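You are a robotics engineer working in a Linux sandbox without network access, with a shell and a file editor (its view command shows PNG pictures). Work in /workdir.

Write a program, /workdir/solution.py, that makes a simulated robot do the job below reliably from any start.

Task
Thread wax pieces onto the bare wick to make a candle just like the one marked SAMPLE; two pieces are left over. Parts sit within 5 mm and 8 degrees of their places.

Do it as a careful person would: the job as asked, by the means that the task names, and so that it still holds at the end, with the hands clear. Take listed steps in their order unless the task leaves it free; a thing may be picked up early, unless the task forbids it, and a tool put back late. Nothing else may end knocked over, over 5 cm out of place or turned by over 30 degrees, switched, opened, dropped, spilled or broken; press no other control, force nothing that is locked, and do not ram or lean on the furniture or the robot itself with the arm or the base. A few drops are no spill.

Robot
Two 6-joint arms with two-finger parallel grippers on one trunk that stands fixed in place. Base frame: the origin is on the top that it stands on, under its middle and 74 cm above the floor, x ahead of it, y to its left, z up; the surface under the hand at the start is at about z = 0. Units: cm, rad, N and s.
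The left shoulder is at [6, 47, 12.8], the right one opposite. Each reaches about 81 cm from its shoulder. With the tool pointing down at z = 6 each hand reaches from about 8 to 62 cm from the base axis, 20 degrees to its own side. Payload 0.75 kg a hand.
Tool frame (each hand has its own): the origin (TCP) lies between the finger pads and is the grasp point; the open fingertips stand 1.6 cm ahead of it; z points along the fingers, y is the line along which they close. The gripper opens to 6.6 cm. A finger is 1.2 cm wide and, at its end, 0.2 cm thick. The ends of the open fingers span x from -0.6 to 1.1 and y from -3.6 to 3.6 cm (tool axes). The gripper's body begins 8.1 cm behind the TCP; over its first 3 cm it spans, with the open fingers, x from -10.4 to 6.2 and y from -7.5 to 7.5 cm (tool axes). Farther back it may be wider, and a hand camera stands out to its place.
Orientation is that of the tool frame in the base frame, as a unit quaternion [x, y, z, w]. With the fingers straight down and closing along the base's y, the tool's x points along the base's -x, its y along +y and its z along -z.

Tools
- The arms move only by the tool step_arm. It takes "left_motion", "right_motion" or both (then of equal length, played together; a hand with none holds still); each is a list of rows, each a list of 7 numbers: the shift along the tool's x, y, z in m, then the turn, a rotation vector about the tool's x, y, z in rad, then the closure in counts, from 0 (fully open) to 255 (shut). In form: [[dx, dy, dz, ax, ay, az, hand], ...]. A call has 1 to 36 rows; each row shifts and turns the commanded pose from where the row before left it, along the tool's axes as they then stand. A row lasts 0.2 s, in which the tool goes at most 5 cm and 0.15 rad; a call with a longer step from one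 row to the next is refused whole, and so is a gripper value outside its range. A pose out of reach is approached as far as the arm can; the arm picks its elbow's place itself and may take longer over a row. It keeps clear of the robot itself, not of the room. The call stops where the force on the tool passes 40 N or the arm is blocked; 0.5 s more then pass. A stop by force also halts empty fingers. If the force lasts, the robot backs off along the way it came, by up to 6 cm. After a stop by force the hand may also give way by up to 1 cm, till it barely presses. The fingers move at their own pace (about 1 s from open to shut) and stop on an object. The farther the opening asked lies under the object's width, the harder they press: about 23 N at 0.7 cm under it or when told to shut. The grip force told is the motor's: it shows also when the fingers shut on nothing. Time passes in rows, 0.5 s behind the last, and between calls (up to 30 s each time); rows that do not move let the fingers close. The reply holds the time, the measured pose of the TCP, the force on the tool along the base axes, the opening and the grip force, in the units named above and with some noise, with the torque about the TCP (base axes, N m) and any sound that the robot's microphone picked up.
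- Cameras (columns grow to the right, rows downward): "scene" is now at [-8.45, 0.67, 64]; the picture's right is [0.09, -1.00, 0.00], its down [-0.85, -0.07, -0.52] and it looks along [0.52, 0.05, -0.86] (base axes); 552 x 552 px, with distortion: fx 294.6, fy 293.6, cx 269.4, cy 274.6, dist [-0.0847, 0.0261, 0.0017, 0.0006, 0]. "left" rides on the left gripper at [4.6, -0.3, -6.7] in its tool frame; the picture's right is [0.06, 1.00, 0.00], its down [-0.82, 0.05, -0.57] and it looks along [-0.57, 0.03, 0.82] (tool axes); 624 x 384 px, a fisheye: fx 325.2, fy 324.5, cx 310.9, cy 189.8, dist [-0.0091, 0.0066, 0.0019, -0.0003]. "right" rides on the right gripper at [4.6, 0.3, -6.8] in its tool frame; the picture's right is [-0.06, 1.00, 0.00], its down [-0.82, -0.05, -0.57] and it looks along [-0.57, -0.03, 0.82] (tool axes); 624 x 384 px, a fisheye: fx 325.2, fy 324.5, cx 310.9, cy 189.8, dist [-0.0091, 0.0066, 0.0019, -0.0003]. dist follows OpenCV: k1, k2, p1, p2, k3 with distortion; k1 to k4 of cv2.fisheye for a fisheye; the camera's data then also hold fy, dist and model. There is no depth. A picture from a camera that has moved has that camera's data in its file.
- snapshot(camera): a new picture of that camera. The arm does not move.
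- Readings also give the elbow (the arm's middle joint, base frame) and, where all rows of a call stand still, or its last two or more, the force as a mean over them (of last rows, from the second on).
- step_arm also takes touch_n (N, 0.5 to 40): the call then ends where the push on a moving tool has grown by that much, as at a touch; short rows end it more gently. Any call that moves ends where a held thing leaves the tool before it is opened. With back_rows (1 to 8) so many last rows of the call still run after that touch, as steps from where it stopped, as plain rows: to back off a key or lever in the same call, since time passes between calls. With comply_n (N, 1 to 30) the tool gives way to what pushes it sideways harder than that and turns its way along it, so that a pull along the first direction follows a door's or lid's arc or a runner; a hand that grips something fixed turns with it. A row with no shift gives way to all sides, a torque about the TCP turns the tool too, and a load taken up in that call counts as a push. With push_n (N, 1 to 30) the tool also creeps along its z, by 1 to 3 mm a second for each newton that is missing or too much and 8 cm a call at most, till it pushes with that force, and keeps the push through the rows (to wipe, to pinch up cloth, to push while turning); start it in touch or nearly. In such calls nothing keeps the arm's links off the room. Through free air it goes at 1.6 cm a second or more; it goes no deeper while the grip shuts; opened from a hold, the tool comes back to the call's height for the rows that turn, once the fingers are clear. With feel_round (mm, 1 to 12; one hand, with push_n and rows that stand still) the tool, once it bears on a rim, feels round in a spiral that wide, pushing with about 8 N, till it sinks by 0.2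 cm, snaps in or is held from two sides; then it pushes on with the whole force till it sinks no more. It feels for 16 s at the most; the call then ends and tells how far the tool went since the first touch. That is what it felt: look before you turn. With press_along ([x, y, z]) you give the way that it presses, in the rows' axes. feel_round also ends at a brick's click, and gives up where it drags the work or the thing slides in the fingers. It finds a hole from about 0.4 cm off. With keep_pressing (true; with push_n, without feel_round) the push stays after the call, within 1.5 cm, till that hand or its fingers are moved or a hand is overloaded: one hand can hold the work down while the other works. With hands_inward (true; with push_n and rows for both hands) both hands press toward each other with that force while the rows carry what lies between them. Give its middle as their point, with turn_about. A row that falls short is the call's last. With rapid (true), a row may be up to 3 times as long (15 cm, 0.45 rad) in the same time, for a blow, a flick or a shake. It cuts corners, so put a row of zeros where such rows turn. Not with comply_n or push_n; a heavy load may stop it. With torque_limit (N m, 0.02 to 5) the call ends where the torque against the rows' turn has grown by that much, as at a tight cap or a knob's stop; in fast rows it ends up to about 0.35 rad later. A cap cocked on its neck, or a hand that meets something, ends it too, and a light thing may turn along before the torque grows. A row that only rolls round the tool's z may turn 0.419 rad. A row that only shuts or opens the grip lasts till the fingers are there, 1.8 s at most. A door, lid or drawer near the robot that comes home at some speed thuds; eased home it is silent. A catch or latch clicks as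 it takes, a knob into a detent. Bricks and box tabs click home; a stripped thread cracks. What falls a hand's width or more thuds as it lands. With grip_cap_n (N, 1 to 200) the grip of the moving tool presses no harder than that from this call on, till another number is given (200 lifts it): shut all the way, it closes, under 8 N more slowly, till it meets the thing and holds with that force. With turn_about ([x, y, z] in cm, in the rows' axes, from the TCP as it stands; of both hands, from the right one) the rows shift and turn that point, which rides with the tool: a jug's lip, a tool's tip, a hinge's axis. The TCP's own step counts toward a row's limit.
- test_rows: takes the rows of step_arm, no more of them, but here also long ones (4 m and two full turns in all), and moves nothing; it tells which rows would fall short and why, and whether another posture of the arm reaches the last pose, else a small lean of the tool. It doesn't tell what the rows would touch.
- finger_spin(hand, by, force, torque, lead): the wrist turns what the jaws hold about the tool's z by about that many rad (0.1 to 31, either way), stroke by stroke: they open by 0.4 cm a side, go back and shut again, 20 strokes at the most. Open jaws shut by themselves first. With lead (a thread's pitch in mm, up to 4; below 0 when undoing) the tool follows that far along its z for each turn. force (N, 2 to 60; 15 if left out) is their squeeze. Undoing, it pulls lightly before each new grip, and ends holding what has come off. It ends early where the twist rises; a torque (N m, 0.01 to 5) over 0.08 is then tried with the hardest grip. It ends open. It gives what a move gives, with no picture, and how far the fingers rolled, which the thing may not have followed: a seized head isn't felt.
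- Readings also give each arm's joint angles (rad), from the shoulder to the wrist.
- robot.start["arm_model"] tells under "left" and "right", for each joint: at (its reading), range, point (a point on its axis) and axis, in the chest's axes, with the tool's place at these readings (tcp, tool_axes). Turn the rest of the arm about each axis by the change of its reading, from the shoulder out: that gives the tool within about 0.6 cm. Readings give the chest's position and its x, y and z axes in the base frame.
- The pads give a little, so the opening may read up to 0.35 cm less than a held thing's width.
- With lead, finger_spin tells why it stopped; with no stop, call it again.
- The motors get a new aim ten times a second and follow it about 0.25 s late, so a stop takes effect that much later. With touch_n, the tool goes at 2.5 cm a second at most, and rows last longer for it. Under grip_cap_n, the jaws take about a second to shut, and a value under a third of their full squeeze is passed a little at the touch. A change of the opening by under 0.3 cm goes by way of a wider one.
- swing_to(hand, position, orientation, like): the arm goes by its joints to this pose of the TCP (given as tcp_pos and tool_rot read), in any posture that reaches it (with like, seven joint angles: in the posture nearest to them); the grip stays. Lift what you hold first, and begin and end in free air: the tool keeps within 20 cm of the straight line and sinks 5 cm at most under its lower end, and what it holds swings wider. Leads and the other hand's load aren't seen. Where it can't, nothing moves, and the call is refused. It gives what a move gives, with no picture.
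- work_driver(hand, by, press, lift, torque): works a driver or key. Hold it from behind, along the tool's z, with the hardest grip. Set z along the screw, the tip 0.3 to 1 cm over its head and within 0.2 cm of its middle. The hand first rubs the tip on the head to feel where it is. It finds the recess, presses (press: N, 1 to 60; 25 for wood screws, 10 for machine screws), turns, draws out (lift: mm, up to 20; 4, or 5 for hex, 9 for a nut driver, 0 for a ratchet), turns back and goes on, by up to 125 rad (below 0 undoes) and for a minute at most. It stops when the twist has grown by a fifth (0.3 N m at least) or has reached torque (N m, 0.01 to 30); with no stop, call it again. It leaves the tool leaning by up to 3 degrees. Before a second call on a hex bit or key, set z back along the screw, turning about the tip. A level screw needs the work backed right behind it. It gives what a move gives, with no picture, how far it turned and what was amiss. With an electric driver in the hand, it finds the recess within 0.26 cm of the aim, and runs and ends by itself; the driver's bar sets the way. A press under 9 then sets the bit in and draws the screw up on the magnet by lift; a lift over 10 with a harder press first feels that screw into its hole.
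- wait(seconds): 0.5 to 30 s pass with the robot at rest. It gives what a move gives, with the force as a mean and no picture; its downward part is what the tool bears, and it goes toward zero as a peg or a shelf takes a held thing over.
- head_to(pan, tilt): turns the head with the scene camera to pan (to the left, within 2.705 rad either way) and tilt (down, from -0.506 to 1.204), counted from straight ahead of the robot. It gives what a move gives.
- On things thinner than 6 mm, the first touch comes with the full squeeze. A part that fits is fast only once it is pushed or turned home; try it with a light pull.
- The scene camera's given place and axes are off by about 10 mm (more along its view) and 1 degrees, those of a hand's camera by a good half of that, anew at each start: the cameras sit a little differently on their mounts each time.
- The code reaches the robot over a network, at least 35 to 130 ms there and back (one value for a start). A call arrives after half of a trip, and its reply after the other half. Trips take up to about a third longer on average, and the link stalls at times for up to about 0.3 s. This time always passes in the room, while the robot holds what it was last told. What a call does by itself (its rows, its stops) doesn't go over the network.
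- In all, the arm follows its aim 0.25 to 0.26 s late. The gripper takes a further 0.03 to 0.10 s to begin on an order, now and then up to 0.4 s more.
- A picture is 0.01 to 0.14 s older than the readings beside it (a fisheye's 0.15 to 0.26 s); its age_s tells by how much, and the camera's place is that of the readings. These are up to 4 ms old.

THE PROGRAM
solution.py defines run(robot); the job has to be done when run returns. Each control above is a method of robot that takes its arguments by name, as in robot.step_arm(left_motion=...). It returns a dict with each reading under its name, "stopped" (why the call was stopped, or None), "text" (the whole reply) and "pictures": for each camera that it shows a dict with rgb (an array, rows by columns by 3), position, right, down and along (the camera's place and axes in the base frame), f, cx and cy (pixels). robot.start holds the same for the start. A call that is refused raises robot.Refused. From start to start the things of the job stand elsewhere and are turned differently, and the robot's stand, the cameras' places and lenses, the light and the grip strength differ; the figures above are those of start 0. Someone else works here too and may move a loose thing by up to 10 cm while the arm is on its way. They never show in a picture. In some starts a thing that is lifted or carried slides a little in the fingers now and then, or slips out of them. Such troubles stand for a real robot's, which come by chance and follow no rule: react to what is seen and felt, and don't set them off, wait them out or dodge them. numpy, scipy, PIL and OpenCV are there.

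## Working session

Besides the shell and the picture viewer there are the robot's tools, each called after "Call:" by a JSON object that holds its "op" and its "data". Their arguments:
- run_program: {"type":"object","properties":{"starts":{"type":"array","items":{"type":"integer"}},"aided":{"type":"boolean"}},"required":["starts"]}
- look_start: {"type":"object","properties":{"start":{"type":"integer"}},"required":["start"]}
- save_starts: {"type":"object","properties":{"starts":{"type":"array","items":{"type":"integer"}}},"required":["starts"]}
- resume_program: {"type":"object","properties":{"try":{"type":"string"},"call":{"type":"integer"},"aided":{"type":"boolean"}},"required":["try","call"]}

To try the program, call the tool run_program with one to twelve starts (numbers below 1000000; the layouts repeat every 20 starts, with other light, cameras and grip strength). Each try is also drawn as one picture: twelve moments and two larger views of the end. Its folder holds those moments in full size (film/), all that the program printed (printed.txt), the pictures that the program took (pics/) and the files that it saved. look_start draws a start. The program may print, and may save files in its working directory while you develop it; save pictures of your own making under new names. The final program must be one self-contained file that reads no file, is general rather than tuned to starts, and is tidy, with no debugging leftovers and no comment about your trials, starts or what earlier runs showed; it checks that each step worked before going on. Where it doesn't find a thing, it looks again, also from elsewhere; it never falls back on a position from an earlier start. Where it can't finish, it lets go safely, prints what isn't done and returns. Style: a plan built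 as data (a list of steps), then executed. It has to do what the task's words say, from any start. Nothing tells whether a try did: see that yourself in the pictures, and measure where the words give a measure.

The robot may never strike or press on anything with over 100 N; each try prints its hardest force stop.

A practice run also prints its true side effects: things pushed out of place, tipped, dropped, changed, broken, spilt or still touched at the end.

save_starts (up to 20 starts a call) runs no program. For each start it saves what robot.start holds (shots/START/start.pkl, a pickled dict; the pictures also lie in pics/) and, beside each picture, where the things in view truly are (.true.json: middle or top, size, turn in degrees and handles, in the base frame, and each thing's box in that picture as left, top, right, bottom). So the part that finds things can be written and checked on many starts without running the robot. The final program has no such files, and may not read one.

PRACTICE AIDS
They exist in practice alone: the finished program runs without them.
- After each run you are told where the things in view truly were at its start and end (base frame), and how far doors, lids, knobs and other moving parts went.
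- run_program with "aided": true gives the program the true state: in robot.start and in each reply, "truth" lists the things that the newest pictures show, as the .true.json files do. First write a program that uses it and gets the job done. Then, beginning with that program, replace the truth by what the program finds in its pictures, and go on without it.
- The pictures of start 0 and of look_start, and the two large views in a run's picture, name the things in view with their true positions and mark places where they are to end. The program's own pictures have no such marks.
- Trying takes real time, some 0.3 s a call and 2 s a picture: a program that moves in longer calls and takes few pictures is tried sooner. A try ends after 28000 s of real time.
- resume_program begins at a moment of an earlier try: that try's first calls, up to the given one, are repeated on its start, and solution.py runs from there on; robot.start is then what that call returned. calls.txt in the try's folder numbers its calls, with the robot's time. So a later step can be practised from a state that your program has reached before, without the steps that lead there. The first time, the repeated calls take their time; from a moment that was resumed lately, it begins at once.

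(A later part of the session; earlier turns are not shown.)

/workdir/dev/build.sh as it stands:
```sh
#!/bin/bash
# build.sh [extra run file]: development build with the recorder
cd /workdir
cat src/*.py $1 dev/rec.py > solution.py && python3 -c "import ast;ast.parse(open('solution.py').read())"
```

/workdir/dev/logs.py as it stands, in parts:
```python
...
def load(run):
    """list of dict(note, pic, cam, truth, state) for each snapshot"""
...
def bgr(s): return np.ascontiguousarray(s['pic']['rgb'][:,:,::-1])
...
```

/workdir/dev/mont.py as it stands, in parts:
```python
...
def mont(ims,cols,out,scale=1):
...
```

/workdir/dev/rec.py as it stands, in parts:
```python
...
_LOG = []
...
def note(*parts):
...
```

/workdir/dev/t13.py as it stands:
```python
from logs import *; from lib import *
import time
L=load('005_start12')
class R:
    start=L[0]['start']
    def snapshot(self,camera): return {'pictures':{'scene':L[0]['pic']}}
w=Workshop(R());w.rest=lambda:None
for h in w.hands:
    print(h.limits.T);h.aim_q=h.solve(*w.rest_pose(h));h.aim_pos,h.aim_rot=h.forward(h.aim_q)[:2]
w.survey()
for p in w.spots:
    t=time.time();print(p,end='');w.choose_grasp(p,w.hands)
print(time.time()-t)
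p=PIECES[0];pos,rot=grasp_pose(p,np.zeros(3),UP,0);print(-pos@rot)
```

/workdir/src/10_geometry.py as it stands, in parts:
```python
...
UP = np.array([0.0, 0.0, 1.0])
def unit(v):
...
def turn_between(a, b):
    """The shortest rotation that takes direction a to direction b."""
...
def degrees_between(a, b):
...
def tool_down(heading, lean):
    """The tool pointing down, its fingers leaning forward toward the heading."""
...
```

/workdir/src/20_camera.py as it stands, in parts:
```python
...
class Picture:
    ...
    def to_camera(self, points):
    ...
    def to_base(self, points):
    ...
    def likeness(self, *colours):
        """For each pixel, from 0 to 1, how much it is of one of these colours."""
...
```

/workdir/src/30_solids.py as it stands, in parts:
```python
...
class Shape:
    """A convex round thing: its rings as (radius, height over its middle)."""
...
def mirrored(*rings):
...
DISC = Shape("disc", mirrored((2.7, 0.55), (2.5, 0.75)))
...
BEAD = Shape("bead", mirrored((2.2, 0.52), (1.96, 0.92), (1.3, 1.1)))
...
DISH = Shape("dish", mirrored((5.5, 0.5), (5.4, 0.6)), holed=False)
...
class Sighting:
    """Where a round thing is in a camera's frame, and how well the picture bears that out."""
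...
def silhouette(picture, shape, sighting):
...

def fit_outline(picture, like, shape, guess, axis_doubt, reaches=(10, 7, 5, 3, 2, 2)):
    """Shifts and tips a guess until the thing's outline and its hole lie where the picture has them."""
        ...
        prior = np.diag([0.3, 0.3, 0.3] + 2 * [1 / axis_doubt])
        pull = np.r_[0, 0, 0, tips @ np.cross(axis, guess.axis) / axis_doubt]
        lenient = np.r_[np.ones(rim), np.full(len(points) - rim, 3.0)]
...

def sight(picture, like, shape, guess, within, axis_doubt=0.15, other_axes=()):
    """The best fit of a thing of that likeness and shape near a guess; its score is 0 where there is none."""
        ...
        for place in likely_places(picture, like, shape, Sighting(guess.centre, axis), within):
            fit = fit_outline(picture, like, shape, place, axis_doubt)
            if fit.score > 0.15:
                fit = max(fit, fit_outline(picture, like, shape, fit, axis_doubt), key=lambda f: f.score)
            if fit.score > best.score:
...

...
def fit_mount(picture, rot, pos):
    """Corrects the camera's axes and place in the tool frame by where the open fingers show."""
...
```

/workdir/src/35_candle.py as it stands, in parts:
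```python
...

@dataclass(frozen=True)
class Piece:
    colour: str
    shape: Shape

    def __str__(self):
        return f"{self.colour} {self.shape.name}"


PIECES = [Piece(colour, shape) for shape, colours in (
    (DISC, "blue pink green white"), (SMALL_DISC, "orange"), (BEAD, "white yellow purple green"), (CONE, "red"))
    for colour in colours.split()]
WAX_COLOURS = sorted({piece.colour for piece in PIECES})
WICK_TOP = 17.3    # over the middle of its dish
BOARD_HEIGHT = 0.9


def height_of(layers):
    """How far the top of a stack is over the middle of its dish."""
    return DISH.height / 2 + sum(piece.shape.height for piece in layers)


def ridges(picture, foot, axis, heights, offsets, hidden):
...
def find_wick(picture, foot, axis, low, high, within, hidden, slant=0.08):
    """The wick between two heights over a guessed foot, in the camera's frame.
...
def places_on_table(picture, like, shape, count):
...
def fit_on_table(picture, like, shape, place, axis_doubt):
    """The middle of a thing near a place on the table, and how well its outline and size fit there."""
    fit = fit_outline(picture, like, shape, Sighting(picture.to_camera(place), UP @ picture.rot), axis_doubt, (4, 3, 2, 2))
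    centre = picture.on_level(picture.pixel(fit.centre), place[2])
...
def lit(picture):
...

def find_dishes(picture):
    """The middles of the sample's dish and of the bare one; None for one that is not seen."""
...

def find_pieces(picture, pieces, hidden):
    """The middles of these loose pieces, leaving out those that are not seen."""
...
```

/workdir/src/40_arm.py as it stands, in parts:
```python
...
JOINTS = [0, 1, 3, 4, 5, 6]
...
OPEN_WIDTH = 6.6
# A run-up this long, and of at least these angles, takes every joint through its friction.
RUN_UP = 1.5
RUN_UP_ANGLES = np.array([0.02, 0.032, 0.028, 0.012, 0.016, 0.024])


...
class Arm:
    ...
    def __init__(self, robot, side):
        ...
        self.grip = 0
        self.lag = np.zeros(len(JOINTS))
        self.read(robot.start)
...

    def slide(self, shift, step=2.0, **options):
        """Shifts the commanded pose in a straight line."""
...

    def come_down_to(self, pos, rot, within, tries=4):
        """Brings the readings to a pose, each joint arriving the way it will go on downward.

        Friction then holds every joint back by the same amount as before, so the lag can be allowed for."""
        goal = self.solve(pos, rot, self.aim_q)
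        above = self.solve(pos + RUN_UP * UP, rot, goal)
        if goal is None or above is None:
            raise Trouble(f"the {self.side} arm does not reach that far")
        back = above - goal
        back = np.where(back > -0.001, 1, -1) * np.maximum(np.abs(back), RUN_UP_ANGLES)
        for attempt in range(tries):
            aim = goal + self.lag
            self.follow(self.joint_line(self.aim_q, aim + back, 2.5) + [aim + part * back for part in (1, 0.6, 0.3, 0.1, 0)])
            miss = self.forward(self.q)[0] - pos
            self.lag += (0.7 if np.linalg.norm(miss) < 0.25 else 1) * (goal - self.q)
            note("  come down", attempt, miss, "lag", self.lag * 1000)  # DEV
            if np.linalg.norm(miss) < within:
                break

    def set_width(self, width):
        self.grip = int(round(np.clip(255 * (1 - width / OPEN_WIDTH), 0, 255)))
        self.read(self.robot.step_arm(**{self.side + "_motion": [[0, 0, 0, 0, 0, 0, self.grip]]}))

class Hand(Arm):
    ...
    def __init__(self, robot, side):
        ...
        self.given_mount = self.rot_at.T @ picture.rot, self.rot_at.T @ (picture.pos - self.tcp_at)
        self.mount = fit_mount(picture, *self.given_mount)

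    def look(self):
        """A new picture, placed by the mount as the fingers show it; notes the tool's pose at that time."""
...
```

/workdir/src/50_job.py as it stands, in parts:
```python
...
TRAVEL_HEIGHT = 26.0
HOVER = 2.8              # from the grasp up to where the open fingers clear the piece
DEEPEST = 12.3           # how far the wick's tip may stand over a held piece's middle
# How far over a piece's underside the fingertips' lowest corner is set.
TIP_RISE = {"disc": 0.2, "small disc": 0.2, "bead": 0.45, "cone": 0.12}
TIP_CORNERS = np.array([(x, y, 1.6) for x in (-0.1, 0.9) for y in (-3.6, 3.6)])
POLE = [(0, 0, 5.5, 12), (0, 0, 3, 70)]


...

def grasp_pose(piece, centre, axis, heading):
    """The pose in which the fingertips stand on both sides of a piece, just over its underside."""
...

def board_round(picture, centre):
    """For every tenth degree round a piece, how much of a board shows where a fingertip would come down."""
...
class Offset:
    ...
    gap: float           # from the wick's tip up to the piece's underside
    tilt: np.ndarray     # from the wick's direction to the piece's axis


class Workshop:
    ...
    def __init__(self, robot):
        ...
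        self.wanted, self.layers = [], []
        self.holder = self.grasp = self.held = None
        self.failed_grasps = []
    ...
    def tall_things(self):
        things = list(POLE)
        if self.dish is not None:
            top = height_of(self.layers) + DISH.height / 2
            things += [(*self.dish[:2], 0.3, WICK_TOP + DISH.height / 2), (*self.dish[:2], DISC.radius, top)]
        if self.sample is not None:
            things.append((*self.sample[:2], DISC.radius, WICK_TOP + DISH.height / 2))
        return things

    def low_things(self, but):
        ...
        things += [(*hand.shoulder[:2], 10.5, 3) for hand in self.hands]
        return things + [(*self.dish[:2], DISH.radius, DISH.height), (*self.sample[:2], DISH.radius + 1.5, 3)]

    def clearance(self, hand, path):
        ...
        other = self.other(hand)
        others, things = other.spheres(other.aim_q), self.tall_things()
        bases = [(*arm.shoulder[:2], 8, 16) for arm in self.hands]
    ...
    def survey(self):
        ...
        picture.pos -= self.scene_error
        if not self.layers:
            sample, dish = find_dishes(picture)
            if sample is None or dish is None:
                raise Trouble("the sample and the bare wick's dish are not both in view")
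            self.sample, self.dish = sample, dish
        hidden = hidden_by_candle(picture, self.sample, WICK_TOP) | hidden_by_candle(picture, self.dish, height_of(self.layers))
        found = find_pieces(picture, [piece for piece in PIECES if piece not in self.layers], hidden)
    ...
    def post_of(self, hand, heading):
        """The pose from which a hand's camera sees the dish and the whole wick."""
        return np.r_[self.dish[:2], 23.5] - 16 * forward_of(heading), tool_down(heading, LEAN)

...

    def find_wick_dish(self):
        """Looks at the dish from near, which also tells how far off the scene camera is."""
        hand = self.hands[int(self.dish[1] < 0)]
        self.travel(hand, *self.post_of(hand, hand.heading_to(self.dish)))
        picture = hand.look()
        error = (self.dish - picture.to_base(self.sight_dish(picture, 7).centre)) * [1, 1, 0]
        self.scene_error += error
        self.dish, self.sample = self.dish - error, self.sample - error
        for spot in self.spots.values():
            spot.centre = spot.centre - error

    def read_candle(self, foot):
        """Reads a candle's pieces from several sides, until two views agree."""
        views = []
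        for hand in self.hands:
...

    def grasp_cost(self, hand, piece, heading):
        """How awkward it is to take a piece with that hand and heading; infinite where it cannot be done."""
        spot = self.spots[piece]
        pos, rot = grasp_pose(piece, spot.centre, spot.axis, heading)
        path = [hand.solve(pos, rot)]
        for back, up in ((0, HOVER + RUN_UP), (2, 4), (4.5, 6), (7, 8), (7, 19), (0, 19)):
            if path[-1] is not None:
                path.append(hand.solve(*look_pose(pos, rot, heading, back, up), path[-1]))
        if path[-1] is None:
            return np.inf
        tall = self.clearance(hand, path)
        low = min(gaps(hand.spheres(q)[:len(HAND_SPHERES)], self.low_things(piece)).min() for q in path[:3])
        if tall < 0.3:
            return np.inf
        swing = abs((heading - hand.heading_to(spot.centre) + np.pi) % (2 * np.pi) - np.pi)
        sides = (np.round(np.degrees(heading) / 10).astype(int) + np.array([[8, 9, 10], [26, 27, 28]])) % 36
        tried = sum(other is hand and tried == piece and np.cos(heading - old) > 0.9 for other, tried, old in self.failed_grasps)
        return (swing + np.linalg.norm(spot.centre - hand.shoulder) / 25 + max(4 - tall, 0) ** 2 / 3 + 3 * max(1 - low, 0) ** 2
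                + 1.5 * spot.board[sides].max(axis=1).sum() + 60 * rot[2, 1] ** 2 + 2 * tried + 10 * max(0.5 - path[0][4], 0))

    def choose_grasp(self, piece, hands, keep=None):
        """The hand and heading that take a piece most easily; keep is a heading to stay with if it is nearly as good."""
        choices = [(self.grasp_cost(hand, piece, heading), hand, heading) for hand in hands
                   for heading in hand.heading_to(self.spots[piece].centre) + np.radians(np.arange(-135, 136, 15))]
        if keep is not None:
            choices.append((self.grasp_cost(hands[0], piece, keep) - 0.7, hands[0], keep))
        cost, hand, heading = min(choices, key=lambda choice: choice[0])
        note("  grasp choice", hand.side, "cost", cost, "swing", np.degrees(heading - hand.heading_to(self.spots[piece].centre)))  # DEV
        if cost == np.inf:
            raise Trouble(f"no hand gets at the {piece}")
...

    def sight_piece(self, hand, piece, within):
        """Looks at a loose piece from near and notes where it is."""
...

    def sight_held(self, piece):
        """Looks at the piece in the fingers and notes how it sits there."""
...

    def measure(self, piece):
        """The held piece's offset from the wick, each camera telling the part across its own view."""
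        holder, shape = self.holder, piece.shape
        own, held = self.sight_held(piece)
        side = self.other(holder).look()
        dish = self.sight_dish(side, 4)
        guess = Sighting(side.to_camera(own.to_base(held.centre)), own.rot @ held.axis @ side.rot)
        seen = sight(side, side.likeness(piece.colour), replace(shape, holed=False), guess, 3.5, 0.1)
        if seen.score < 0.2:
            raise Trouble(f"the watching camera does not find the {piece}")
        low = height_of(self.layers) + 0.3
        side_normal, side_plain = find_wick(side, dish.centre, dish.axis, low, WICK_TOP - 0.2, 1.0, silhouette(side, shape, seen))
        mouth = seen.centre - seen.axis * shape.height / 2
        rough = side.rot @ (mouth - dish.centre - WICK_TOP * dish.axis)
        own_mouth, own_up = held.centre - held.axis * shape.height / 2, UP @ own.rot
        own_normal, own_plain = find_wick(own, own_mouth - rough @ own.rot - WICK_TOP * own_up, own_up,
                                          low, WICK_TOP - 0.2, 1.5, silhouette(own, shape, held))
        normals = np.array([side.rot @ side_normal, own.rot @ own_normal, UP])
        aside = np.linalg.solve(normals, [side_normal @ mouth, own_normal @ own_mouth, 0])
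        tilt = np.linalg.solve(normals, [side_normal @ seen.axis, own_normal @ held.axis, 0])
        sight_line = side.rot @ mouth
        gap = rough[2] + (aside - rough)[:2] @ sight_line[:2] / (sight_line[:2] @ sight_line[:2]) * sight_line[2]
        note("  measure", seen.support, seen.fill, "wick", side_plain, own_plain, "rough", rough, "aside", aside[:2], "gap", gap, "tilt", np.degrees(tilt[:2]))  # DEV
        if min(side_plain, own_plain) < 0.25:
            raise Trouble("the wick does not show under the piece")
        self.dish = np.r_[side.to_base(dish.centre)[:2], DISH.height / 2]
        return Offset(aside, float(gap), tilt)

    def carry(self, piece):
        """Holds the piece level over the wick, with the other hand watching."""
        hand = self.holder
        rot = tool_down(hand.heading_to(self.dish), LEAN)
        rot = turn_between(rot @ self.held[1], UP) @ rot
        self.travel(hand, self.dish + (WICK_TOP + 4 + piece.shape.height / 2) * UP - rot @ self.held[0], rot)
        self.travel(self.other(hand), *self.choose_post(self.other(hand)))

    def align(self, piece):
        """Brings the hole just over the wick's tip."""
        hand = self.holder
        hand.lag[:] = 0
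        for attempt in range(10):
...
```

```bash
cd /workdir && python3 - <<'E'
p='src/35_candle.py';s=open(p).read()
s=s.replace('WICK_TOP = 17.3    # over the middle of its dish\n','DISH_LEVEL = 1.25    # the middle of a dish\'s plate over the table\nWICK_TOP = 17.0      # the wick\'s tip over that middle\n')
i=s.index('def find_dishes(');j=s.index('def find_pieces(')
s=s[:i]+'''def find_dishes(picture, layers, old_sample, old_dish):
    """The middles of the sample's dish and of the one with these layers on it; None for one that is not seen."""
    white = picture.likeness("white") * lit(picture)
    stacked = np.maximum(white, picture.likeness(*(colour for colour in WAX_COLOURS if colour != "white")))
    dishes = []
    for place in places_on_table(picture, np.maximum(white, picture.likeness("blue")), DISH, 6):
        centre, score = fit_on_table(picture, stacked if layers else white, DISH, np.r_[place[:2], DISH_LEVEL], 0.02)
        column = Sighting(picture.to_camera(centre + 8 * UP), UP @ picture.rot)
        column = silhouette(picture, Shape("candle", mirrored((2.0, 7))), column)
        shares = [picture.likeness(colour)[column].sum() / (column.sum() + 1) for colour in WAX_COLOURS if colour != "white"]
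        dishes.append((centre, score, np.minimum(shares, 0.04).sum() / 0.04))

    def near(dish, old):
        return old is None or np.linalg.norm(dish[0] - old) < MOVED_AT_MOST

    sample = max((dish for dish in dishes if dish[2] > 3.5 and near(dish, old_sample)), key=lambda dish: dish[2], default=[None])
    dish = max((dish for dish in dishes if dish is not sample and dish[1] > 0.3 and near(dish, old_dish)),
               key=lambda dish: dish[1], default=[None])
    return sample[0], dish[0]


'''+s[j:]
s=s.replace('BOARD_HEIGHT = 0.9\n','BOARD_HEIGHT = 0.9\nMOVED_AT_MOST = 12.0\n')
open(p,'w').write(s)

p='src/40_arm.py';s=open(p).read()
i=s.index('    def come_down_to(');j=s.index('    def set_width(')
s=s[:i]+'''    def come_down_to(self, pos, rot, within, tries=4):
        """Brings the readings to a pose, each joint arriving the way it will go on downward.

        Friction then holds every joint back by the same amount each time, so that the lag can be allowed for."""
        goal = self.solve(pos, rot, self.aim_q)
        above, below = (self.solve(pos + way * RUN_UP * UP, rot, goal) for way in (1, -1))
        if goal is None or above is None or below is None:
            raise Trouble(f"the {self.side} arm does not reach that far")
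        if self.lag is None:
            self.way = np.where(below - goal < 0.002, -1, 1)
            self.lag = self.way * FRICTION
        back = -self.way * np.maximum(np.abs(above - goal), 2.8 * FRICTION)
        for attempt in range(tries):
            aim = goal + self.lag
            self.follow(self.joint_line(self.aim_q, aim + back, 2.5) + [aim + part * back for part in (1, 0.6, 0.3, 0.1, 0)])
            miss = np.linalg.norm(self.forward(self.q)[0] - pos)
            self.lag = self.lag + (0.7 if miss < 0.25 else 1) * (goal - self.q)
            note("  come down", attempt, self.forward(self.q)[0] - pos, "lag", (self.lag * 1000).round(), self.way)  # DEV
            if miss < within:
                break

'''+s[j:]
s=s.replace('''# A run-up this long, and of at least these angles, takes every joint through its friction.
RUN_UP = 1.5
RUN_UP_ANGLES = np.array([0.02, 0.032, 0.028, 0.012, 0.016, 0.024])
''','''FRICTION = np.array([0.008, 0.012, 0.009, 0.005, 0.005, 0.009])    # how far each joint trails its command
RUN_UP = 1.5
''').replace('self.lag = np.zeros(len(JOINTS))','self.lag = self.way = None')
s=s.replace('''        self.mount = fit_mount(picture, *self.given_mount)
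''','''        self.mount = fit_mount(picture, *self.given_mount)
        self.up = UP    # how the true upright looks to this hand at the wick
''')
open(p,'w').write(s)

p='src/50_job.py';s=open(p).read()
s=s.replace('''DEEPEST = 12.3           # how far the wick's tip may stand over a held piece's middle
''','').replace('''TIP_CORNERS = np.array([(x, y, 1.6) for x in (-0.1, 0.9) for y in (-3.6, 3.6)])
POLE = [(0, 0, 5.5, 12), (0, 0, 3, 70)]
''','''# The trunk: its foot as upright cylinders (x, y, radius, top), its mast as spheres.
FOOT = [(0, 0, 5.4, 5), (0, 0, 4.8, 7.5), (0, 0, 3.9, 13)]
MAST = np.linspace([0, 0, 13, 2.6], [-12, 0, 60, 3.0], 20)
''')
i=s.index('def grasp_pose(');j=s.index('def board_round(')
s=s[:i]+s[j:]
s=s.replace('''@dataclass
class Offset:''','''@dataclass(frozen=True)
class Grasp:
    """A way to take a piece."""
    piece: Piece
    hand: Hand
    heading: float
    lean: float

    def pose(self, spot, back=0.0, up=0.0):
        """The fingertips on both sides of the piece, just over its underside; or so far back and up from there."""
        shape, level, forward = self.piece.shape, turn_between(UP, spot.axis), forward_of(self.heading)
        rot = level @ tool_down(self.heading, self.lean)
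        corner = spot.centre + level @ ((TIP_RISE[shape.name] - shape.height / 2) * UP - 0.15 * forward)
        return corner - rot @ [0.9, 0, 1.6] - back * forward + up * UP, rot

    def look_pose(self, spot, up):
        """A pose over the grasp from which the hand's camera has the piece in the middle of its view."""
        return self.pose(spot, up * np.tan(self.lean + np.radians(15)) - 1, up)


@dataclass
class Offset:''').replace('''    tilt: np.ndarray     # from the wick's direction to the piece's axis
''','''    dish: Sighting       # as the watching camera saw it
''')
s=s.replace('''        things = list(POLE)
        if self.dish is not None:
            top = height_of(self.layers) + DISH.height / 2
            things += [(*self.dish[:2], 0.3, WICK_TOP + DISH.height / 2), (*self.dish[:2], DISC.radius, top)]
        if self.sample is not None:
            things.append((*self.sample[:2], DISC.radius, WICK_TOP + DISH.height / 2))
''','''        things = list(FOOT)
        if self.dish is not None:
            things += [(*self.dish[:2], 0.3, DISH_LEVEL + WICK_TOP), (*self.dish[:2], DISC.radius, DISH_LEVEL + height_of(self.layers)),
                       (*self.sample[:2], DISC.radius, DISH_LEVEL + WICK_TOP)]
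''').replace("(*self.dish[:2], DISH.radius, DISH.height)","(*self.dish[:2], DISH.radius, DISH_LEVEL + height_of([]))")
s=s.replace("others, things = other.spheres(other.aim_q), self.tall_things()","others, things = np.vstack([other.spheres(other.aim_q), MAST]), self.tall_things()")
s=s.replace('''        if not self.layers:
            sample, dish = find_dishes(picture)
            if sample is None or dish is None:
                raise Trouble("the sample and the bare wick's dish are not both in view")
            self.sample, self.dish = sample, dish
''','''        sample, dish = find_dishes(picture, self.layers, self.sample, self.dish)
        note("dishes", sample, dish)  # DEV
        if self.dish is None and (sample is None or dish is None):
            raise Trouble("the sample and the bare wick's dish are not both in view")
        self.sample = self.sample if sample is None else sample
        self.dish = self.dish if dish is None else dish
''')
i=s.index('    def find_wick_dish(');j=s.index('    def read_candle(')
s=s[:i]+'''    def find_wick_dish(self):
        """Both hands look at the dish from near, which also tells how far off the scene camera is."""
        places = []
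        for hand in self.hands:
            self.travel(hand, *self.post_of(hand, hand.heading_to(self.dish)))
            picture = hand.look()
            dish = self.sight_dish(picture, 7)
            hand.up = picture.rot @ dish.axis
            places.append(picture.to_base(dish.centre))
        error = (self.dish - np.mean(places, axis=0)) * [1, 1, 0]
        self.scene_error += error
        self.dish, self.sample = self.dish - error, self.sample - error

'''+s[j:]
i=s.index('    def grasp_cost(');j=s.index('    def sight_piece(')
s=s[:i]+'''    def grasp_cost(self, grasp):
        """How awkward a grasp is; infinite where it cannot be done."""
        hand, spot = grasp.hand, self.spots[grasp.piece]
        poses = [grasp.pose(spot), grasp.pose(spot, 0, HOVER + RUN_UP), grasp.look_pose(spot, 4), grasp.look_pose(spot, 8),
                 grasp.pose(spot, 0, 19)]
        path = []
        for pose in poses:
            path.append(hand.solve(*pose, path[-1] if path else None))
            if path[-1] is None:
                return np.inf
        tall = self.clearance(hand, path)
        if tall < 0.3:
            return np.inf
        low = min(gaps(hand.spheres(q)[:len(HAND_SPHERES)], self.low_things(grasp.piece)).min() for q in path[:3])
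        swing = np.arccos(np.cos(grasp.heading - hand.heading_to(spot.centre)))
        sides = (int(round(np.degrees(grasp.heading) / 10)) + np.array([[8, 9, 10], [26, 27, 28]])) % 36
        sideways_slope = poses[0][1][2, 1]
        tried = sum((old.piece, old.hand) == (grasp.piece, hand) and np.cos(grasp.heading - old.heading) > 0.9
                    for old in self.failed_grasps)
        return (swing + 4 * (grasp.lean - LEAN) + np.linalg.norm(spot.centre - hand.shoulder) / 25
                + max(4 - tall, 0) ** 2 / 3 + 3 * max(1 - low, 0) ** 2 + 1.5 * spot.board[sides].max(axis=1).sum()
                + 60 * max(abs(sideways_slope) - 0.06, 0) ** 2 + 10 * max(0.5 - path[0][4], 0) + 2 * tried)

    def choose_grasp(self, piece, present=None):
        """The easiest grasp; the present one is kept where it is nearly as good."""
        centre = self.spots[piece].centre
        costs = {grasp: self.grasp_cost(grasp) for grasp in (
            Grasp(piece, hand, hand.heading_to(centre) + swing, LEAN + more) for hand in self.hands
            for swing in np.radians(np.arange(-135, 136, 15)) for more in np.radians([0, 10, 20]))}
        if present is not None:
            costs[present] = self.grasp_cost(present) - 1
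        grasp = min(costs, key=costs.get)
        note("  grasp choice", grasp.hand.side, "cost", costs[grasp], "swing", np.degrees(grasp.heading - grasp.hand.heading_to(centre)), "lean", np.degrees(grasp.lean))  # DEV
        if costs[grasp] == np.inf:
            raise Trouble(f"no hand gets at the {piece}")
        return grasp

'''+s[j:]
i=s.index('        spot = self.spots[piece]\n        hand, heading = self.choose_grasp');j=s.index('    def sight_held(')
s=s[:i]+'''        spot = self.spots[piece]
        self.grasp = grasp = self.choose_grasp(piece)
        self.travel(grasp.hand, *grasp.look_pose(spot, 8))
        self.sight_piece(grasp.hand, piece, 5)
        better = self.choose_grasp(piece, grasp)
        if better != grasp:
            if better.hand is not grasp.hand:
                self.rest()
            self.grasp = grasp = better
            self.travel(grasp.hand, *grasp.look_pose(spot, 8))
            self.sight_piece(grasp.hand, piece, 5)
        hand, forward = grasp.hand, forward_of(grasp.heading)
        hand.go_straight(*grasp.look_pose(spot, 4))
        self.sight_piece(hand, piece, 2.5)
        hand.lag = None
        for _ in range(4):
            hand.come_down_to(*grasp.pose(spot, 0, HOVER), 0.2)
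            hand.slide((grasp.pose(spot)[0] - hand.pos)[2] * UP, 0.7)
            self.sight_piece(hand, piece, 1.5)
            miss = hand.pos - grasp.pose(spot)[0]
            note("  miss", miss @ forward, miss @ hand.rot[:, 1], miss[2])  # DEV
            if abs(miss @ forward) < 0.35 and abs(miss @ hand.rot[:, 1]) < 0.45 and -0.3 < miss[2] < 0.25:
                return
            hand.slide(HOVER * UP)
        raise Trouble(f"the fingers do not get round the {piece}")

'''+s[j:]
s=s.replace("self.holder = self.grasp = self.held = None","self.grasp = self.held = None").replace("self.holder","self.grasp.hand")
s=s.replace("key=lambda hand: hand is self.grasp.hand)","key=lambda hand: self.grasp is not None and hand is self.grasp.hand)")
i=s.index('    def measure(')
s=s[:i]+'''    def measure(self, piece):
        """The held piece's offset from the wick, each camera telling the part across its own view."""
        holder, shape = self.grasp.hand, piece.shape
        own, held = self.sight_held(piece)
        side = self.other(holder).look()
        dish = self.sight_dish(side, 4)
        tilt = own.rot @ held.axis - holder.up
        guess = Sighting(side.to_camera(own.to_base(held.centre)), unit(dish.axis + tilt @ side.rot))
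        seen = sight(side, side.likeness(piece.colour), replace(shape, holed=False), guess, 4, 0.015)
        if seen.score < 0.2:
            raise Trouble(f"the watching camera does not find the {piece}")
        low, high = height_of(self.layers) + 0.3, WICK_TOP - 0.2
        side_normal, side_plain = find_wick(side, dish.centre, dish.axis, low, high, 1.0, silhouette(side, shape, seen))
        mouth = seen.centre - seen.axis * shape.height / 2
        rough = side.rot @ (mouth - dish.centre - WICK_TOP * dish.axis)
        own_mouth, own_up = held.centre - held.axis * shape.height / 2, holder.up @ own.rot
        own_normal, own_plain = find_wick(own, own_mouth - rough @ own.rot - WICK_TOP * own_up, own_up,
                                          low, high, 1.8, silhouette(own, shape, held))
        aside = np.linalg.solve([side.rot @ side_normal, own.rot @ own_normal, UP], [side_normal @ mouth, own_normal @ own_mouth, 0])
        ray = side.rot @ mouth
        gap = rough[2] + ray[2] * (aside - rough)[:2] @ ray[:2] / (ray[:2] @ ray[:2])
        note("  measure", seen.support, seen.fill, "wick", side_plain, own_plain, "rough", rough, "aside", aside[:2], "gap", gap, "tilt", np.degrees(tilt[:2]), np.degrees(side_normal @ seen.axis), np.degrees(own_normal @ held.axis), np.degrees(side_normal @ dish.axis))  # DEV
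        if min(side_plain, own_plain) < 0.25:
            raise Trouble("the wick does not show under the piece")
        return Offset(aside, float(gap), dish)

    def level_pose(self, piece, mouth):
        """The pose that holds the piece level with the lower mouth of its hole at that point."""
        hand, (centre, axis) = self.grasp.hand, self.held
        rot = tool_down(hand.heading_to(self.dish), LEAN)
        rot = turn_between(rot @ axis, hand.up) @ rot
        return mouth - rot @ (centre - axis * piece.shape.height / 2), rot

    def carry(self, piece):
        """Holds the piece level over the wick, with the other hand watching."""
        observer = self.other(self.grasp.hand)
        self.travel(self.grasp.hand, *self.level_pose(piece, self.dish + (WICK_TOP + 3.5) * UP))
        self.travel(observer, *self.choose_post(observer))

    def align(self, piece, aim=np.zeros(3)):
        """Brings the hole just over the wick's tip."""
        hand = self.grasp.hand
        hand.lag = None
        for attempt in range(10):
            offset = self.measure(piece)
            offset.aside = offset.aside - aim  # DEV
            centre, axis = self.held
            level = degrees_between(hand.rot @ axis, hand.up) < 4
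            if attempt and level and np.linalg.norm(offset.aside) < 0.14 + 0.01 * attempt and offset.gap < 1.1:
                return offset
            mouth = hand.pos + hand.rot @ (centre - axis * piece.shape.height / 2)
            pos, rot = self.level_pose(piece, mouth - offset.aside + (0.6 - offset.gap) * UP)
            if not attempt:
                hand.come_down_to(pos + 1.2 * UP, rot, 0, 1)
            hand.come_down_to(pos, rot, 0.12, 3)
        raise Trouble(f"the {piece} does not come to rest over the wick")

    def headroom(self):
        """How far the wick may stand over the held piece's middle before its tip nears the hand."""
        centre, axis = self.held
        lengths = np.arange(0, WICK_TOP, 0.1)
        tips = centre + lengths[:, None] * axis
        near = (np.linalg.norm(tips[:, None] - HAND_SPHERES[:, :3], axis=2) - HAND_SPHERES[:, 3])[:, len(FINGER_SPHERES):].min(axis=1) < 0.2
        return lengths[np.argmax(near)] if near.any() else WICK_TOP

    def thread(self, piece):
        """Sets the piece on the wick and lowers it to the stack."""
        hand = self.grasp.hand
        offset = self.align(piece)
        hand.slide(-(offset.gap + 1.0) * UP, 0.4)
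        offset = self.measure(piece)
        depth = min(WICK_TOP - height_of(self.layers) - 0.3, self.headroom() + piece.shape.height / 2)
        hand.slide(-max(depth + offset.gap, 0) * UP, 1.0)
        self.sight_held(piece)

    def let_go(self, piece):
        hand = self.grasp.hand
        hand.set_width(OPEN_WIDTH)
        hand.slide((TRAVEL_HEIGHT - hand.aim_pos[2]) * UP, 2.5)
        picture = self.other(hand).look()
        dish = self.sight_dish(picture, 4)
        guess = Sighting(dish.centre + (height_of(self.layers) + piece.shape.height / 2) * dish.axis, dish.axis)
        seen = sight(picture, picture.likeness(piece.colour), replace(piece.shape, holed=False), guess, 2, 0.05)
        note("  top", seen.support, seen.fill, picture.rot @ (seen.centre - guess.centre))  # DEV
        self.layers.append(piece)
'''
open(p,'w').write(s)
p='src/40_arm.py';s=open(p).read()
i=s.index('    def slide(');j=s.index('    def come_down_to(')
s=s[:i]+'''    def go_straight(self, pos, rot, step=2.0):
        path = self.straight(self.aim_q, pos, rot, step)
        if path is None:
            raise Trouble(f"the {self.side} arm does not reach that far")
        self.follow(path)

    def slide(self, shift, step=2.0):
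        """Shifts the commanded pose, so that the hand keeps its lag."""
        self.go_straight(self.aim_pos + shift, self.aim_rot, step)

'''+s[j:]
open(p,'w').write(s)
E
cat > dev/e4.py <<'E'


def run(robot):
    w = Workshop(robot)
    w.survey(); w.find_wick_dish()
    piece = PIECES[0] if robot.start['right_tcp_pos'][0] > 32.4 and robot.start['right_tcp_pos'][0] < 32.55 else Piece('white', BEAD)
    w.survey(); w.reach_for(piece); w.take(piece); w.carry(piece)
    hand = w.grasp.hand; f = forward_of(hand.heading_to(w.dish)); s = np.cross(UP, f)
    for a, b in ((0.35, 0), (0, 0.35), (0, 0.6), (-0.6, 0), (1.0, 0)):
        note("== aim", a, b)
        o = w.align(piece, a * f + b * s)
        try:
            for d in (o.gap + 0.5, 0.7):
                hand.slide(-d * UP, 0.4)
                r = _LOG[-1][2]
                note("  force", r[hand.side + '_wrist_force'], 'behind', hand.pos - hand.aim_pos)
                w.measure(piece)
        except Trouble as t:
            note("TROUBLE", t)
        hand.slide(3.5 * UP)
    w.thread(piece); w.let_go(piece)
E
dev/build.sh dev/e4.py; cd dev; sed -i 's/w.choose_grasp(p,w.hands)/w.choose_grasp(p)/; /grasp_pose/d' t13.py; python3 t13.py
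```

```text
[[-3.05 -1.82  0.03 -3.05 -1.83 -3.05]
 [ 3.05  1.22  3.11  3.05  2.2   3.05]]
[[-3.05 -1.82  0.03 -3.05 -1.83 -3.05]
 [ 3.05  1.22  3.11  3.05  2.2   3.05]]
dishes [43.27 -7.3   1.25] [24.71  0.93  1.25]
survey [24.71  0.93  1.25] [43.27 -7.3   1.25] ['blue disc [ 42.7  -27.93]', 'green disc [28.43 22.76]', 'green bead [ 15.7  -27.42]', 'orange small disc [ -0.74 -11.08]', 'pink disc [-3.78 24.91]', 'purple bead [ 24.01 -14.94]', 'red cone [39.46  6.97]', 'white disc [28.92 15.08]', 'white bead [11.3  11.65]', 'yellow bead [ 31.26 -22.23]']
blue disc  grasp choice right cost 2.24 swing -30.00 lean 25.00
green disc  grasp choice left cost 3.69 swing -45.00 lean 25.00
green bead  grasp choice right cost 3.66 swing -60.00 lean 25.00
orange small disc  grasp choice right cost 2.52 swing -30.00 lean 25.00
pink disc  grasp choice left cost 1.92 swing 45.00 lean 25.00
purple bead  grasp choice right cost 5.06 swing -30.00 lean 25.00
red cone  grasp choice left cost 2.13 swing 0.00 lean 25.00
white disc  grasp choice left cost 3.66 swing -30.00 lean 25.00
white bead  grasp choice left cost 2.29 swing -45.00 lean 25.00
yellow bead  grasp choice right cost 3.60 swing -30.00 lean 25.00
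1.4087460041046143
```

Call:
{"op": "run_program", "data": {"starts": [0,1], "aided": true}}

```text
start 0: the program ran to its end; ended at 59 s after 29 calls; force stops 0; side effects: stack blue disc is still touched; picture: runs/007_start0/film.png
truly, at the start (base frame, cm): wick dish middle [29.4, 5.2, 8.9], turned -70.0 degrees; blue wax disc middle [10.4, 2.3, 0.8], turned 93.0 degrees; white wax bead middle [29.8, 32.2, 2.0], turned -168.0 degrees; pink wax disc middle [43.9, 35.1, 0.8], turned -52.0 degrees; yellow wax bead middle [35.3, -34.9, 1.1], turned 77.0 degrees; green wax disc middle [11.4, 28.7, 0.8], turned 158.0 degrees; purple wax bead middle [26.2, -34.1, 1.1], turned -161.0 degrees; orange wax disc middle [31.3, -9.1, 1.7], turned 10.0 degrees; red wax cone middle [23.6, 42.1, 1.1], turned 152.0 degrees; white wax disc middle [30.5, 19.0, 1.7], turned -96.0 degrees; wax board middle [24.8, 26.1, 0.5], turned -96.0 degrees; colour board middle [26.5, -16.0, 0.5], turned -90.0 degrees; sample candle middle [48.0, -8.0, 8.9], turned -72.0 degrees; green wax bead middle [20.1, -22.4, 2.0], turned -90.0 degrees
truly, at the end (base frame, cm): wick dish middle [29.4, 5.2, 8.9], turned -70.0 degrees; blue wax disc middle [29.1, 5.1, 21.9], turned 162.0 degrees; white wax bead middle [29.8, 32.2, 2.0], turned -168.0 degrees; pink wax disc middle [43.9, 35.1, 0.8], turned -52.0 degrees; yellow wax bead middle [35.3, -34.9, 1.1], turned 77.0 degrees; green wax disc middle [11.4, 28.7, 0.8], turned 158.0 degrees; purple wax bead middle [26.2, -34.1, 1.1], turned -161.0 degrees; orange wax disc middle [31.3, -9.1, 1.7], turned 10.0 degrees; red wax cone middle [23.6, 42.1, 1.1], turned 152.0 degrees; colour board middle [26.5, -16.0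, 0.5], turned -90.0 degrees; green wax bead middle [20.1, -22.4, 2.0], turned -90.0 degrees; white wax disc middle [30.5, 19.0, 1.7], turned -96.0 degrees; sample candle middle [48.0, -8.0, 8.9], turned -72.0 degrees; wax board middle [24.8, 26.1, 0.5], turned -96.0 degrees
Traceback (most recent call last):
  File "solution.py", line 1322, in run
    _run(Recorder(robot))
    ~~~~^^^^^^^^^^^^^^^^^
  File "solution.py", line 1280, in run
    o = w.align(piece, a * f + b * s)
  File "solution.py", line 1229, in align
    offset = self.measure(piece)
  File "solution.py", line 1208, in measure
    raise Trouble("the wick does not show under the piece")
<run_path>.Trouble: the wick does not show under the piece

start 1: the program ran to its end; ended at 56 s after 25 calls; force stops 0; side effects: stack white bead is still touched; picture: runs/007_start1/film.png
truly, at the start (base frame, cm): wick dish middle [27.5, -7.7, 8.9], turned -2.0 degrees; blue wax disc middle [27.5, -23.7, 1.7], turned 66.0 degrees; white wax bead middle [8.0, -4.3, 1.1], turned 2.0 degrees; pink wax disc middle [39.5, 10.1, 0.8], turned 177.0 degrees; yellow wax bead middle [3.0, -18.0, 1.1], turned 78.0 degrees; green wax disc middle [23.7, 36.6, 0.8], turned 163.0 degrees; purple wax bead middle [15.1, -20.3, 2.0], turned 154.0 degrees; orange wax disc middle [40.3, -36.0, 0.8], turned 55.0 degrees; red wax cone middle [18.2, 21.5, 2.0], turned -165.0 degrees; white wax disc middle [28.5, 9.6, 1.7], turned -87.0 degrees; sample candle middle [43.0, -13.4, 8.9], turned -118.0 degrees; wax board middle [21.8, 15.7, 0.5], turned -87.0 degrees; colour board middle [21.5, -26.0, 0.5], turned -90.0 degrees; green wax bead middle [15.1, -32.4, 2.0], turned -90.0 degrees
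truly, at the end (base frame, cm): wick dish middle [27.5, -7.7, 8.9], turned -2.0 degrees; blue wax disc middle [27.5, -23.7, 1.7], turned 66.0 degrees; white wax bead middle [27.4, -8.1, 22.4], turned -68.0 degrees; pink wax disc middle [39.5, 10.1, 0.8], turned 177.0 degrees; yellow wax bead middle [3.0, -18.0, 1.1], turned 78.0 degrees; green wax disc middle [23.7, 36.6, 0.8], turned 163.0 degrees; purple wax bead middle [15.1, -20.3, 2.0], turned 154.0 degrees; orange wax disc middle [40.3, -36.0, 0.8], turned 55.0 degrees; red wax cone middle [18.2, 21.5, 2.0], turned -165.0 degrees; white wax disc middle [28.5, 9.6, 1.7], turned -87.0 degrees; sample candle middle [43.0, -13.4, 8.9], turned -118.0 degrees; wax board middle [21.8, 15.7, 0.5], turned -87.0 degrees; colour board middle [21.5, -26.0, 0.5], turned -90.0 degrees; green wax bead middle [15.1, -32.4, 2.0], turned -90.0 degrees
Traceback (most recent call last):
  File "solution.py", line 1322, in run
    _run(Recorder(robot))
    ~~~~^^^^^^^^^^^^^^^^^
  File "solution.py", line 1280, in run
    o = w.align(piece, a * f + b * s)
  File "solution.py", line 1229, in align
    offset = self.measure(piece)
  File "solution.py", line 1208, in measure
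    raise Trouble("the wick does not show under the piece")
<run_path>.Trouble: the wick does not show under the piece
```

```bash
cd /workdir && for r in 0 1; do grep -v '^ *File\|^    [a-z~]' runs/007_start$r/notes.txt | tail -24 | cut -c1-190; done; cd dev; python3 - <<'E'
from logs import *
ims=[bgr(s) for r in (0,1) for s in load(f'007_start{r}')[-2:]]
mont(ims,2,'/workdir/v/m.png',1.1)
E
```

```text
  10 survey [29.26  5.93  1.25] [47.   -7.63  1.25] ['blue disc [9.93 2.98]', 'green disc [10.77 29.34]', 'green bead [ 20.12 -22.2 ]', 'orange small disc [31.36 -8.56]', 'pink disc [43.32 3
  10   grasp choice left cost 3.16 swing -45.00 lean 25.00
  10   travel left [13.6   7.37 10.48] gap 5.84 1
  12   piece 0.97 0.94 1.00 [9.9  2.43 1.25] [ 0.06 -0.    1.  ]
  12   grasp choice left cost 2.32 swing -44.90 lean 25.00
  14   piece 0.99 0.94 1.00 [10.16  2.52  1.27] [ 0.05 -0.    1.  ]
  15   come down 0 [ 0.3   0.12 -0.4 ] lag [ -6.   4.  10.  23.  -3. -13.] [-1  1  1  1 -1 -1]
  16   come down 1 [-0.01 -0.05  0.02] lag [ -6.   4.  11.  22.  -3. -12.] [-1  1  1  1 -1 -1]
  18   piece 0.83 0.91 1.00 [10.46  2.67  1.27] [ 0.05 -0.01  1.  ]
  18   miss 0.47 -0.15 -0.04
  20   come down 0 [ 0.01  0.08 -0.14] lag [-5.  4.  7. 19.  0. -9.] [-1  1  1  1 -1 -1]
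  22   piece 0.85 0.90 1.00 [10.36  2.7   1.32] [ 0.05 -0.01  1.  ]
  22   miss 0.16 0.11 0.08
  25   held 0.85 0.94 1.00 [0.62 0.01 1.04] [-0.42  0.   -0.91] 5.29
  25   travel left [29.39  5.87 23.7 ] gap 3.86 1
  26   travel right [20.38 -7.38 23.5 ] gap 6.77 1
  27 == aim 0.35 0
  28   held 0.94 0.94 0.97 [0.62 0.01 1.06] [-0.42 -0.02 -0.91] 5.29
  29   dish 0.95 0.99 [29.96  6.67  2.07] [-0.05 -0.05  1.  ]
  29   measure 0.73 0.72 wick 0.73 0.17 rough [1.26 1.93 2.61] aside [0.84 1.18] gap 2.85 tilt [-0.95 -1.79] 1.16 -1.15 0.00
  29 Traceback (most recent call last):
    _run(Recorder(robot))
<run_path>.Trouble: the wick does not show under the piece

   7   travel left [32. 42. 28.] gap 15.47 1
   8   travel right [ 32. -42.  28.] gap 17.41 1
  10 dishes [ 41.92 -13.37   1.25] [27.43 -7.83  1.25]
  10 survey [27.43 -7.83  1.25] [ 41.92 -13.37   1.25] ['blue disc [ 27.47 -24.32]', 'green disc [23.54 36.62]', 'green bead [ 14.69 -33.26]', 'orange small disc [ 39.76 -36.65]', 'pink disc
  10   grasp choice right cost 4.22 swing 45.00 lean 35.00
  10   travel right [ 13.63 -10.62  10.38] gap 3.76 1
  12   piece 1.00 0.98 1.00 [ 8.13 -4.15  0.8 ] [-0.08 -0.02  1.  ]
  12   grasp choice right cost 2.88 swing 45.71 lean 35.00
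  14   piece 0.95 0.98 1.00 [ 8.18 -4.17  0.93] [-0.07 -0.    1.  ]
  15   come down 0 [ 0.35 -0.18 -0.71] lag [-3. -2.  7. 16.  1. -7.] [-1  1  1  1 -1 -1]
  16   come down 1 [-0.13 -0.02 -0.07] lag [-4. -4.  7. 15. -0. -6.] [-1  1  1  1 -1 -1]
  18   piece 0.75 0.97 1.00 [ 8.11 -4.08  0.99] [-0.03  0.    1.  ]
  18   miss -0.26 -0.09 -0.06
  21   held 0.81 0.96 1.00 [-0.03 -0.01  1.16] [-0.57  0.02 -0.82] 4.22
  21   travel right [27.01 -8.45 23.76] gap 3.34 1
  22   travel left [19.11  5.83 23.5 ] gap 7.20 1
  23 == aim 0.35 0
  24   held 0.83 0.98 1.00 [-0.03 -0.01  1.16] [-0.55  0.02 -0.83] 4.22
  25   dish 0.93 0.98 [27.51 -8.44  1.37] [-0.05  0.02  1.  ]
  25   measure 0.47 0.98 wick 0.61 0.16 rough [ 5.04 -9.16  1.77] aside [ 4.02 -7.02] gap 2.29 tilt [-0.13 -0.02] 0.38 -2.85 0.23
  25 Traceback (most recent call last):
    _run(Recorder(robot))
<run_path>.Trouble: the wick does not show under the piece
```

View /workdir/v/m.png

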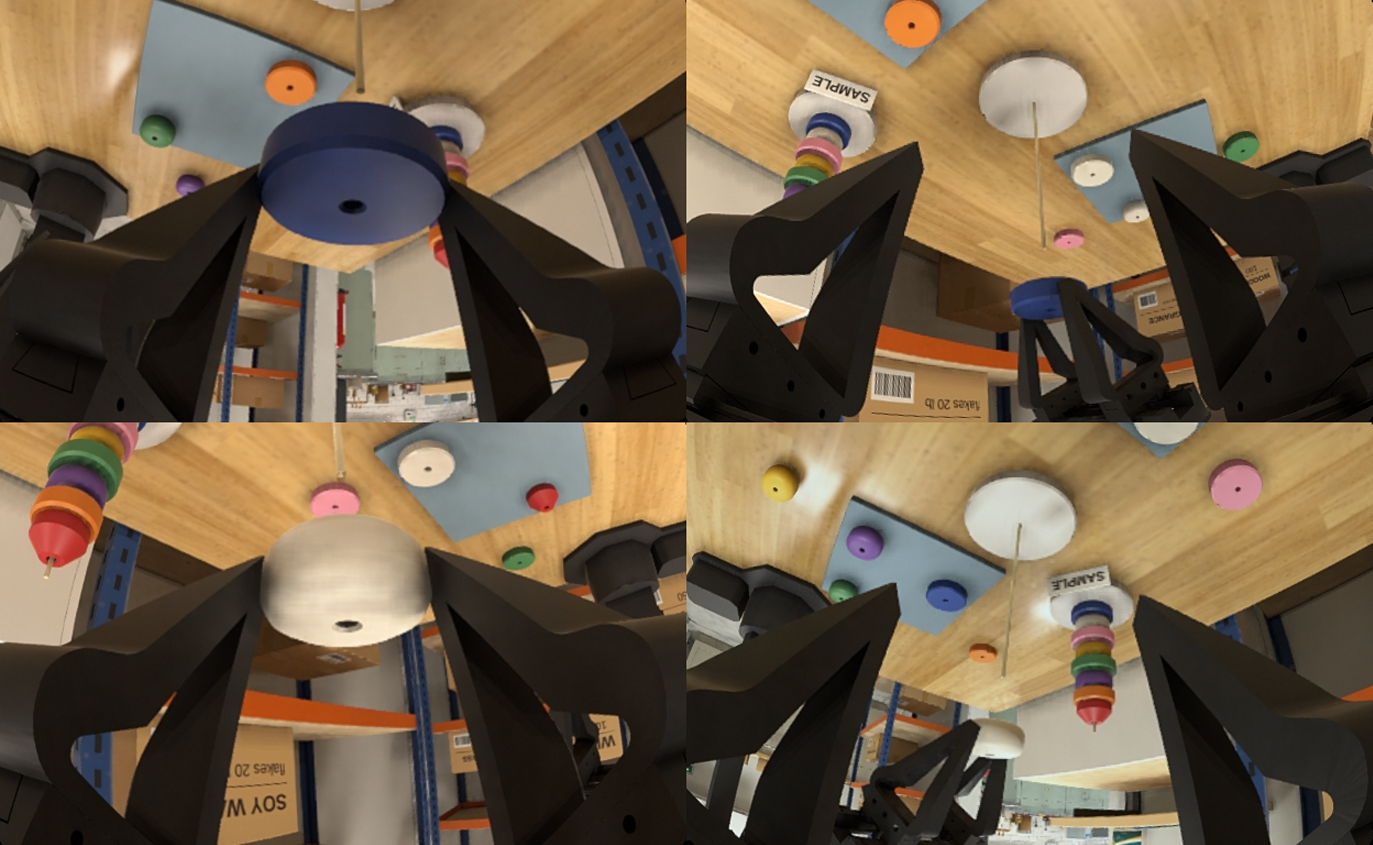

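```bash
cd /workdir && python3 - <<'E'
p='src/30_solids.py';s=open(p).read()
s=s.replace('def fit_outline(picture, like, shape, guess, axis_doubt, reaches=(10, 7, 5, 3, 2, 2)):','def fit_outline(picture, like, shape, guess, axis_doubt, depth_doubt=3.0, reaches=(10, 7, 5, 3, 2, 2)):')
s=s.replace('''        pull = np.r_[0, 0, 0, tips @''','''        prior[:3, :3] += np.outer(unit(centre), unit(centre)) * (1 / depth_doubt - 0.3)
        pull = np.r_[0, 0, 0, tips @''')
s=s.replace('def sight(picture, like, shape, guess, within, axis_doubt=0.15, other_axes=()):','def sight(picture, like, shape, guess, within, axis_doubt, other_axes=(), depth_doubt=3.0):')
s=s.replace('fit_outline(picture, like, shape, place, axis_doubt)','fit_outline(picture, like, shape, place, axis_doubt, depth_doubt)').replace('fit_outline(picture, like, shape, fit, axis_doubt)','fit_outline(picture, like, shape, fit, axis_doubt, depth_doubt)')
open(p,'w').write(s)
p='src/35_candle.py';s=open(p).read()
s=s.replace('axis_doubt, (4, 3, 2, 2))','axis_doubt, reaches=(4, 3, 2, 2))')
open(p,'w').write(s)
p='src/50_job.py';s=open(p).read()
s=s.replace("return np.r_[self.dish[:2], 23.5] - 16 * forward_of(heading), tool_down(heading, LEAN)","return np.r_[self.dish[:2], 29] - 14 * forward_of(heading), tool_down(heading, np.radians(18))")
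s=s.replace('''    dish: Sighting       # as the watching camera saw it
''','')
i=s.index('    def measure(');j=s.index('    def level_pose(')
s=s[:i]+'''    def measure(self, piece):
        """The held piece's offset from the wick, each camera telling the part across its own view."""
        holder, shape = self.grasp.hand, piece.shape
        low, high = height_of(self.layers) + 0.3, WICK_TOP - 0.2
        own, held = self.sight_held(piece)
        mouth = own.to_base(held.centre - held.axis * shape.height / 2)
        own_normal, own_plain = find_wick(own, own.to_camera(self.tip - WICK_TOP * holder.up), holder.up @ own.rot,
                                          low, high, 2.2, silhouette(own, shape, held))
        own_normal = own.rot @ own_normal
        tip = self.tip - own_normal * (own_normal @ (self.tip - own.pos))

        side = self.other(holder).look()
        dish = self.sight_dish(side, 4)
        side_tip = dish.centre + WICK_TOP * dish.axis
        guess = Sighting(side_tip + (own.to_base(held.centre) - tip) @ side.rot,
                         unit(dish.axis + (own.rot @ held.axis - holder.up) @ side.rot))
        seen = sight(side, side.likeness(piece.colour), shape, guess, 2.5, 0.02, depth_doubt=0.03)
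        side_normal, side_plain = find_wick(side, dish.centre, dish.axis, low, high, 1.0, silhouette(side, shape, seen))
        side_mouth = seen.centre - seen.axis * shape.height / 2

        aside = np.linalg.solve([side.rot @ side_normal, own_normal, UP], [side_normal @ side_mouth, own_normal @ (mouth - own.pos), 0])
        rough, ray = side.rot @ (side_mouth - side_tip), side.rot @ side_mouth
        gap = rough[2] + ray[2] * (aside - rough)[:2] @ ray[:2] / (ray[:2] @ ray[:2])
        note("  measure", seen.support, seen.fill, seen.hole, "wick", side_plain, own_plain, "rough", rough, "aside", aside[:2], "gap", gap, "tilt", np.degrees(side_normal @ seen.axis), np.degrees(own_normal @ own.rot @ held.axis), np.degrees(side_normal @ dish.axis), "tip", mouth - aside - gap * UP)  # DEV
        if seen.score < 0.2:
            raise Trouble(f"the watching camera does not find the {piece}")
        if min(side_plain, own_plain) < 0.25:
            raise Trouble("the wick does not show under the piece")
        self.tip = mouth - aside - gap * UP
        return Offset(aside, float(gap))

'''+s[j:]
s=s.replace('''        self.travel(self.grasp.hand, *self.level_pose(piece, self.dish + (WICK_TOP + 3.5) * UP))
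''','''        self.tip = self.dish + WICK_TOP * UP
        self.travel(self.grasp.hand, *self.level_pose(piece, self.tip + 3 * UP))
''').replace("self.grasp = self.held = None","self.grasp = self.held = self.tip = None")
s=s.replace('''            mouth = hand.pos + hand.rot @ (centre - axis * piece.shape.height / 2)
            pos, rot = self.level_pose(piece, mouth - offset.aside + (0.6 - offset.gap) * UP)
''','''            pos, rot = self.level_pose(piece, self.tip + 0.7 * UP)
            pos = pos + aim  # DEV
''').replace('''            centre, axis = self.held
            level = degrees_between(hand.rot @ axis, hand.up) < 4''','''            level = degrees_between(hand.rot @ self.held[1], hand.up) < 4''')
open(p,'w').write(s)
E
dev/build.sh dev/e4.py
```

```text
(no output)
```

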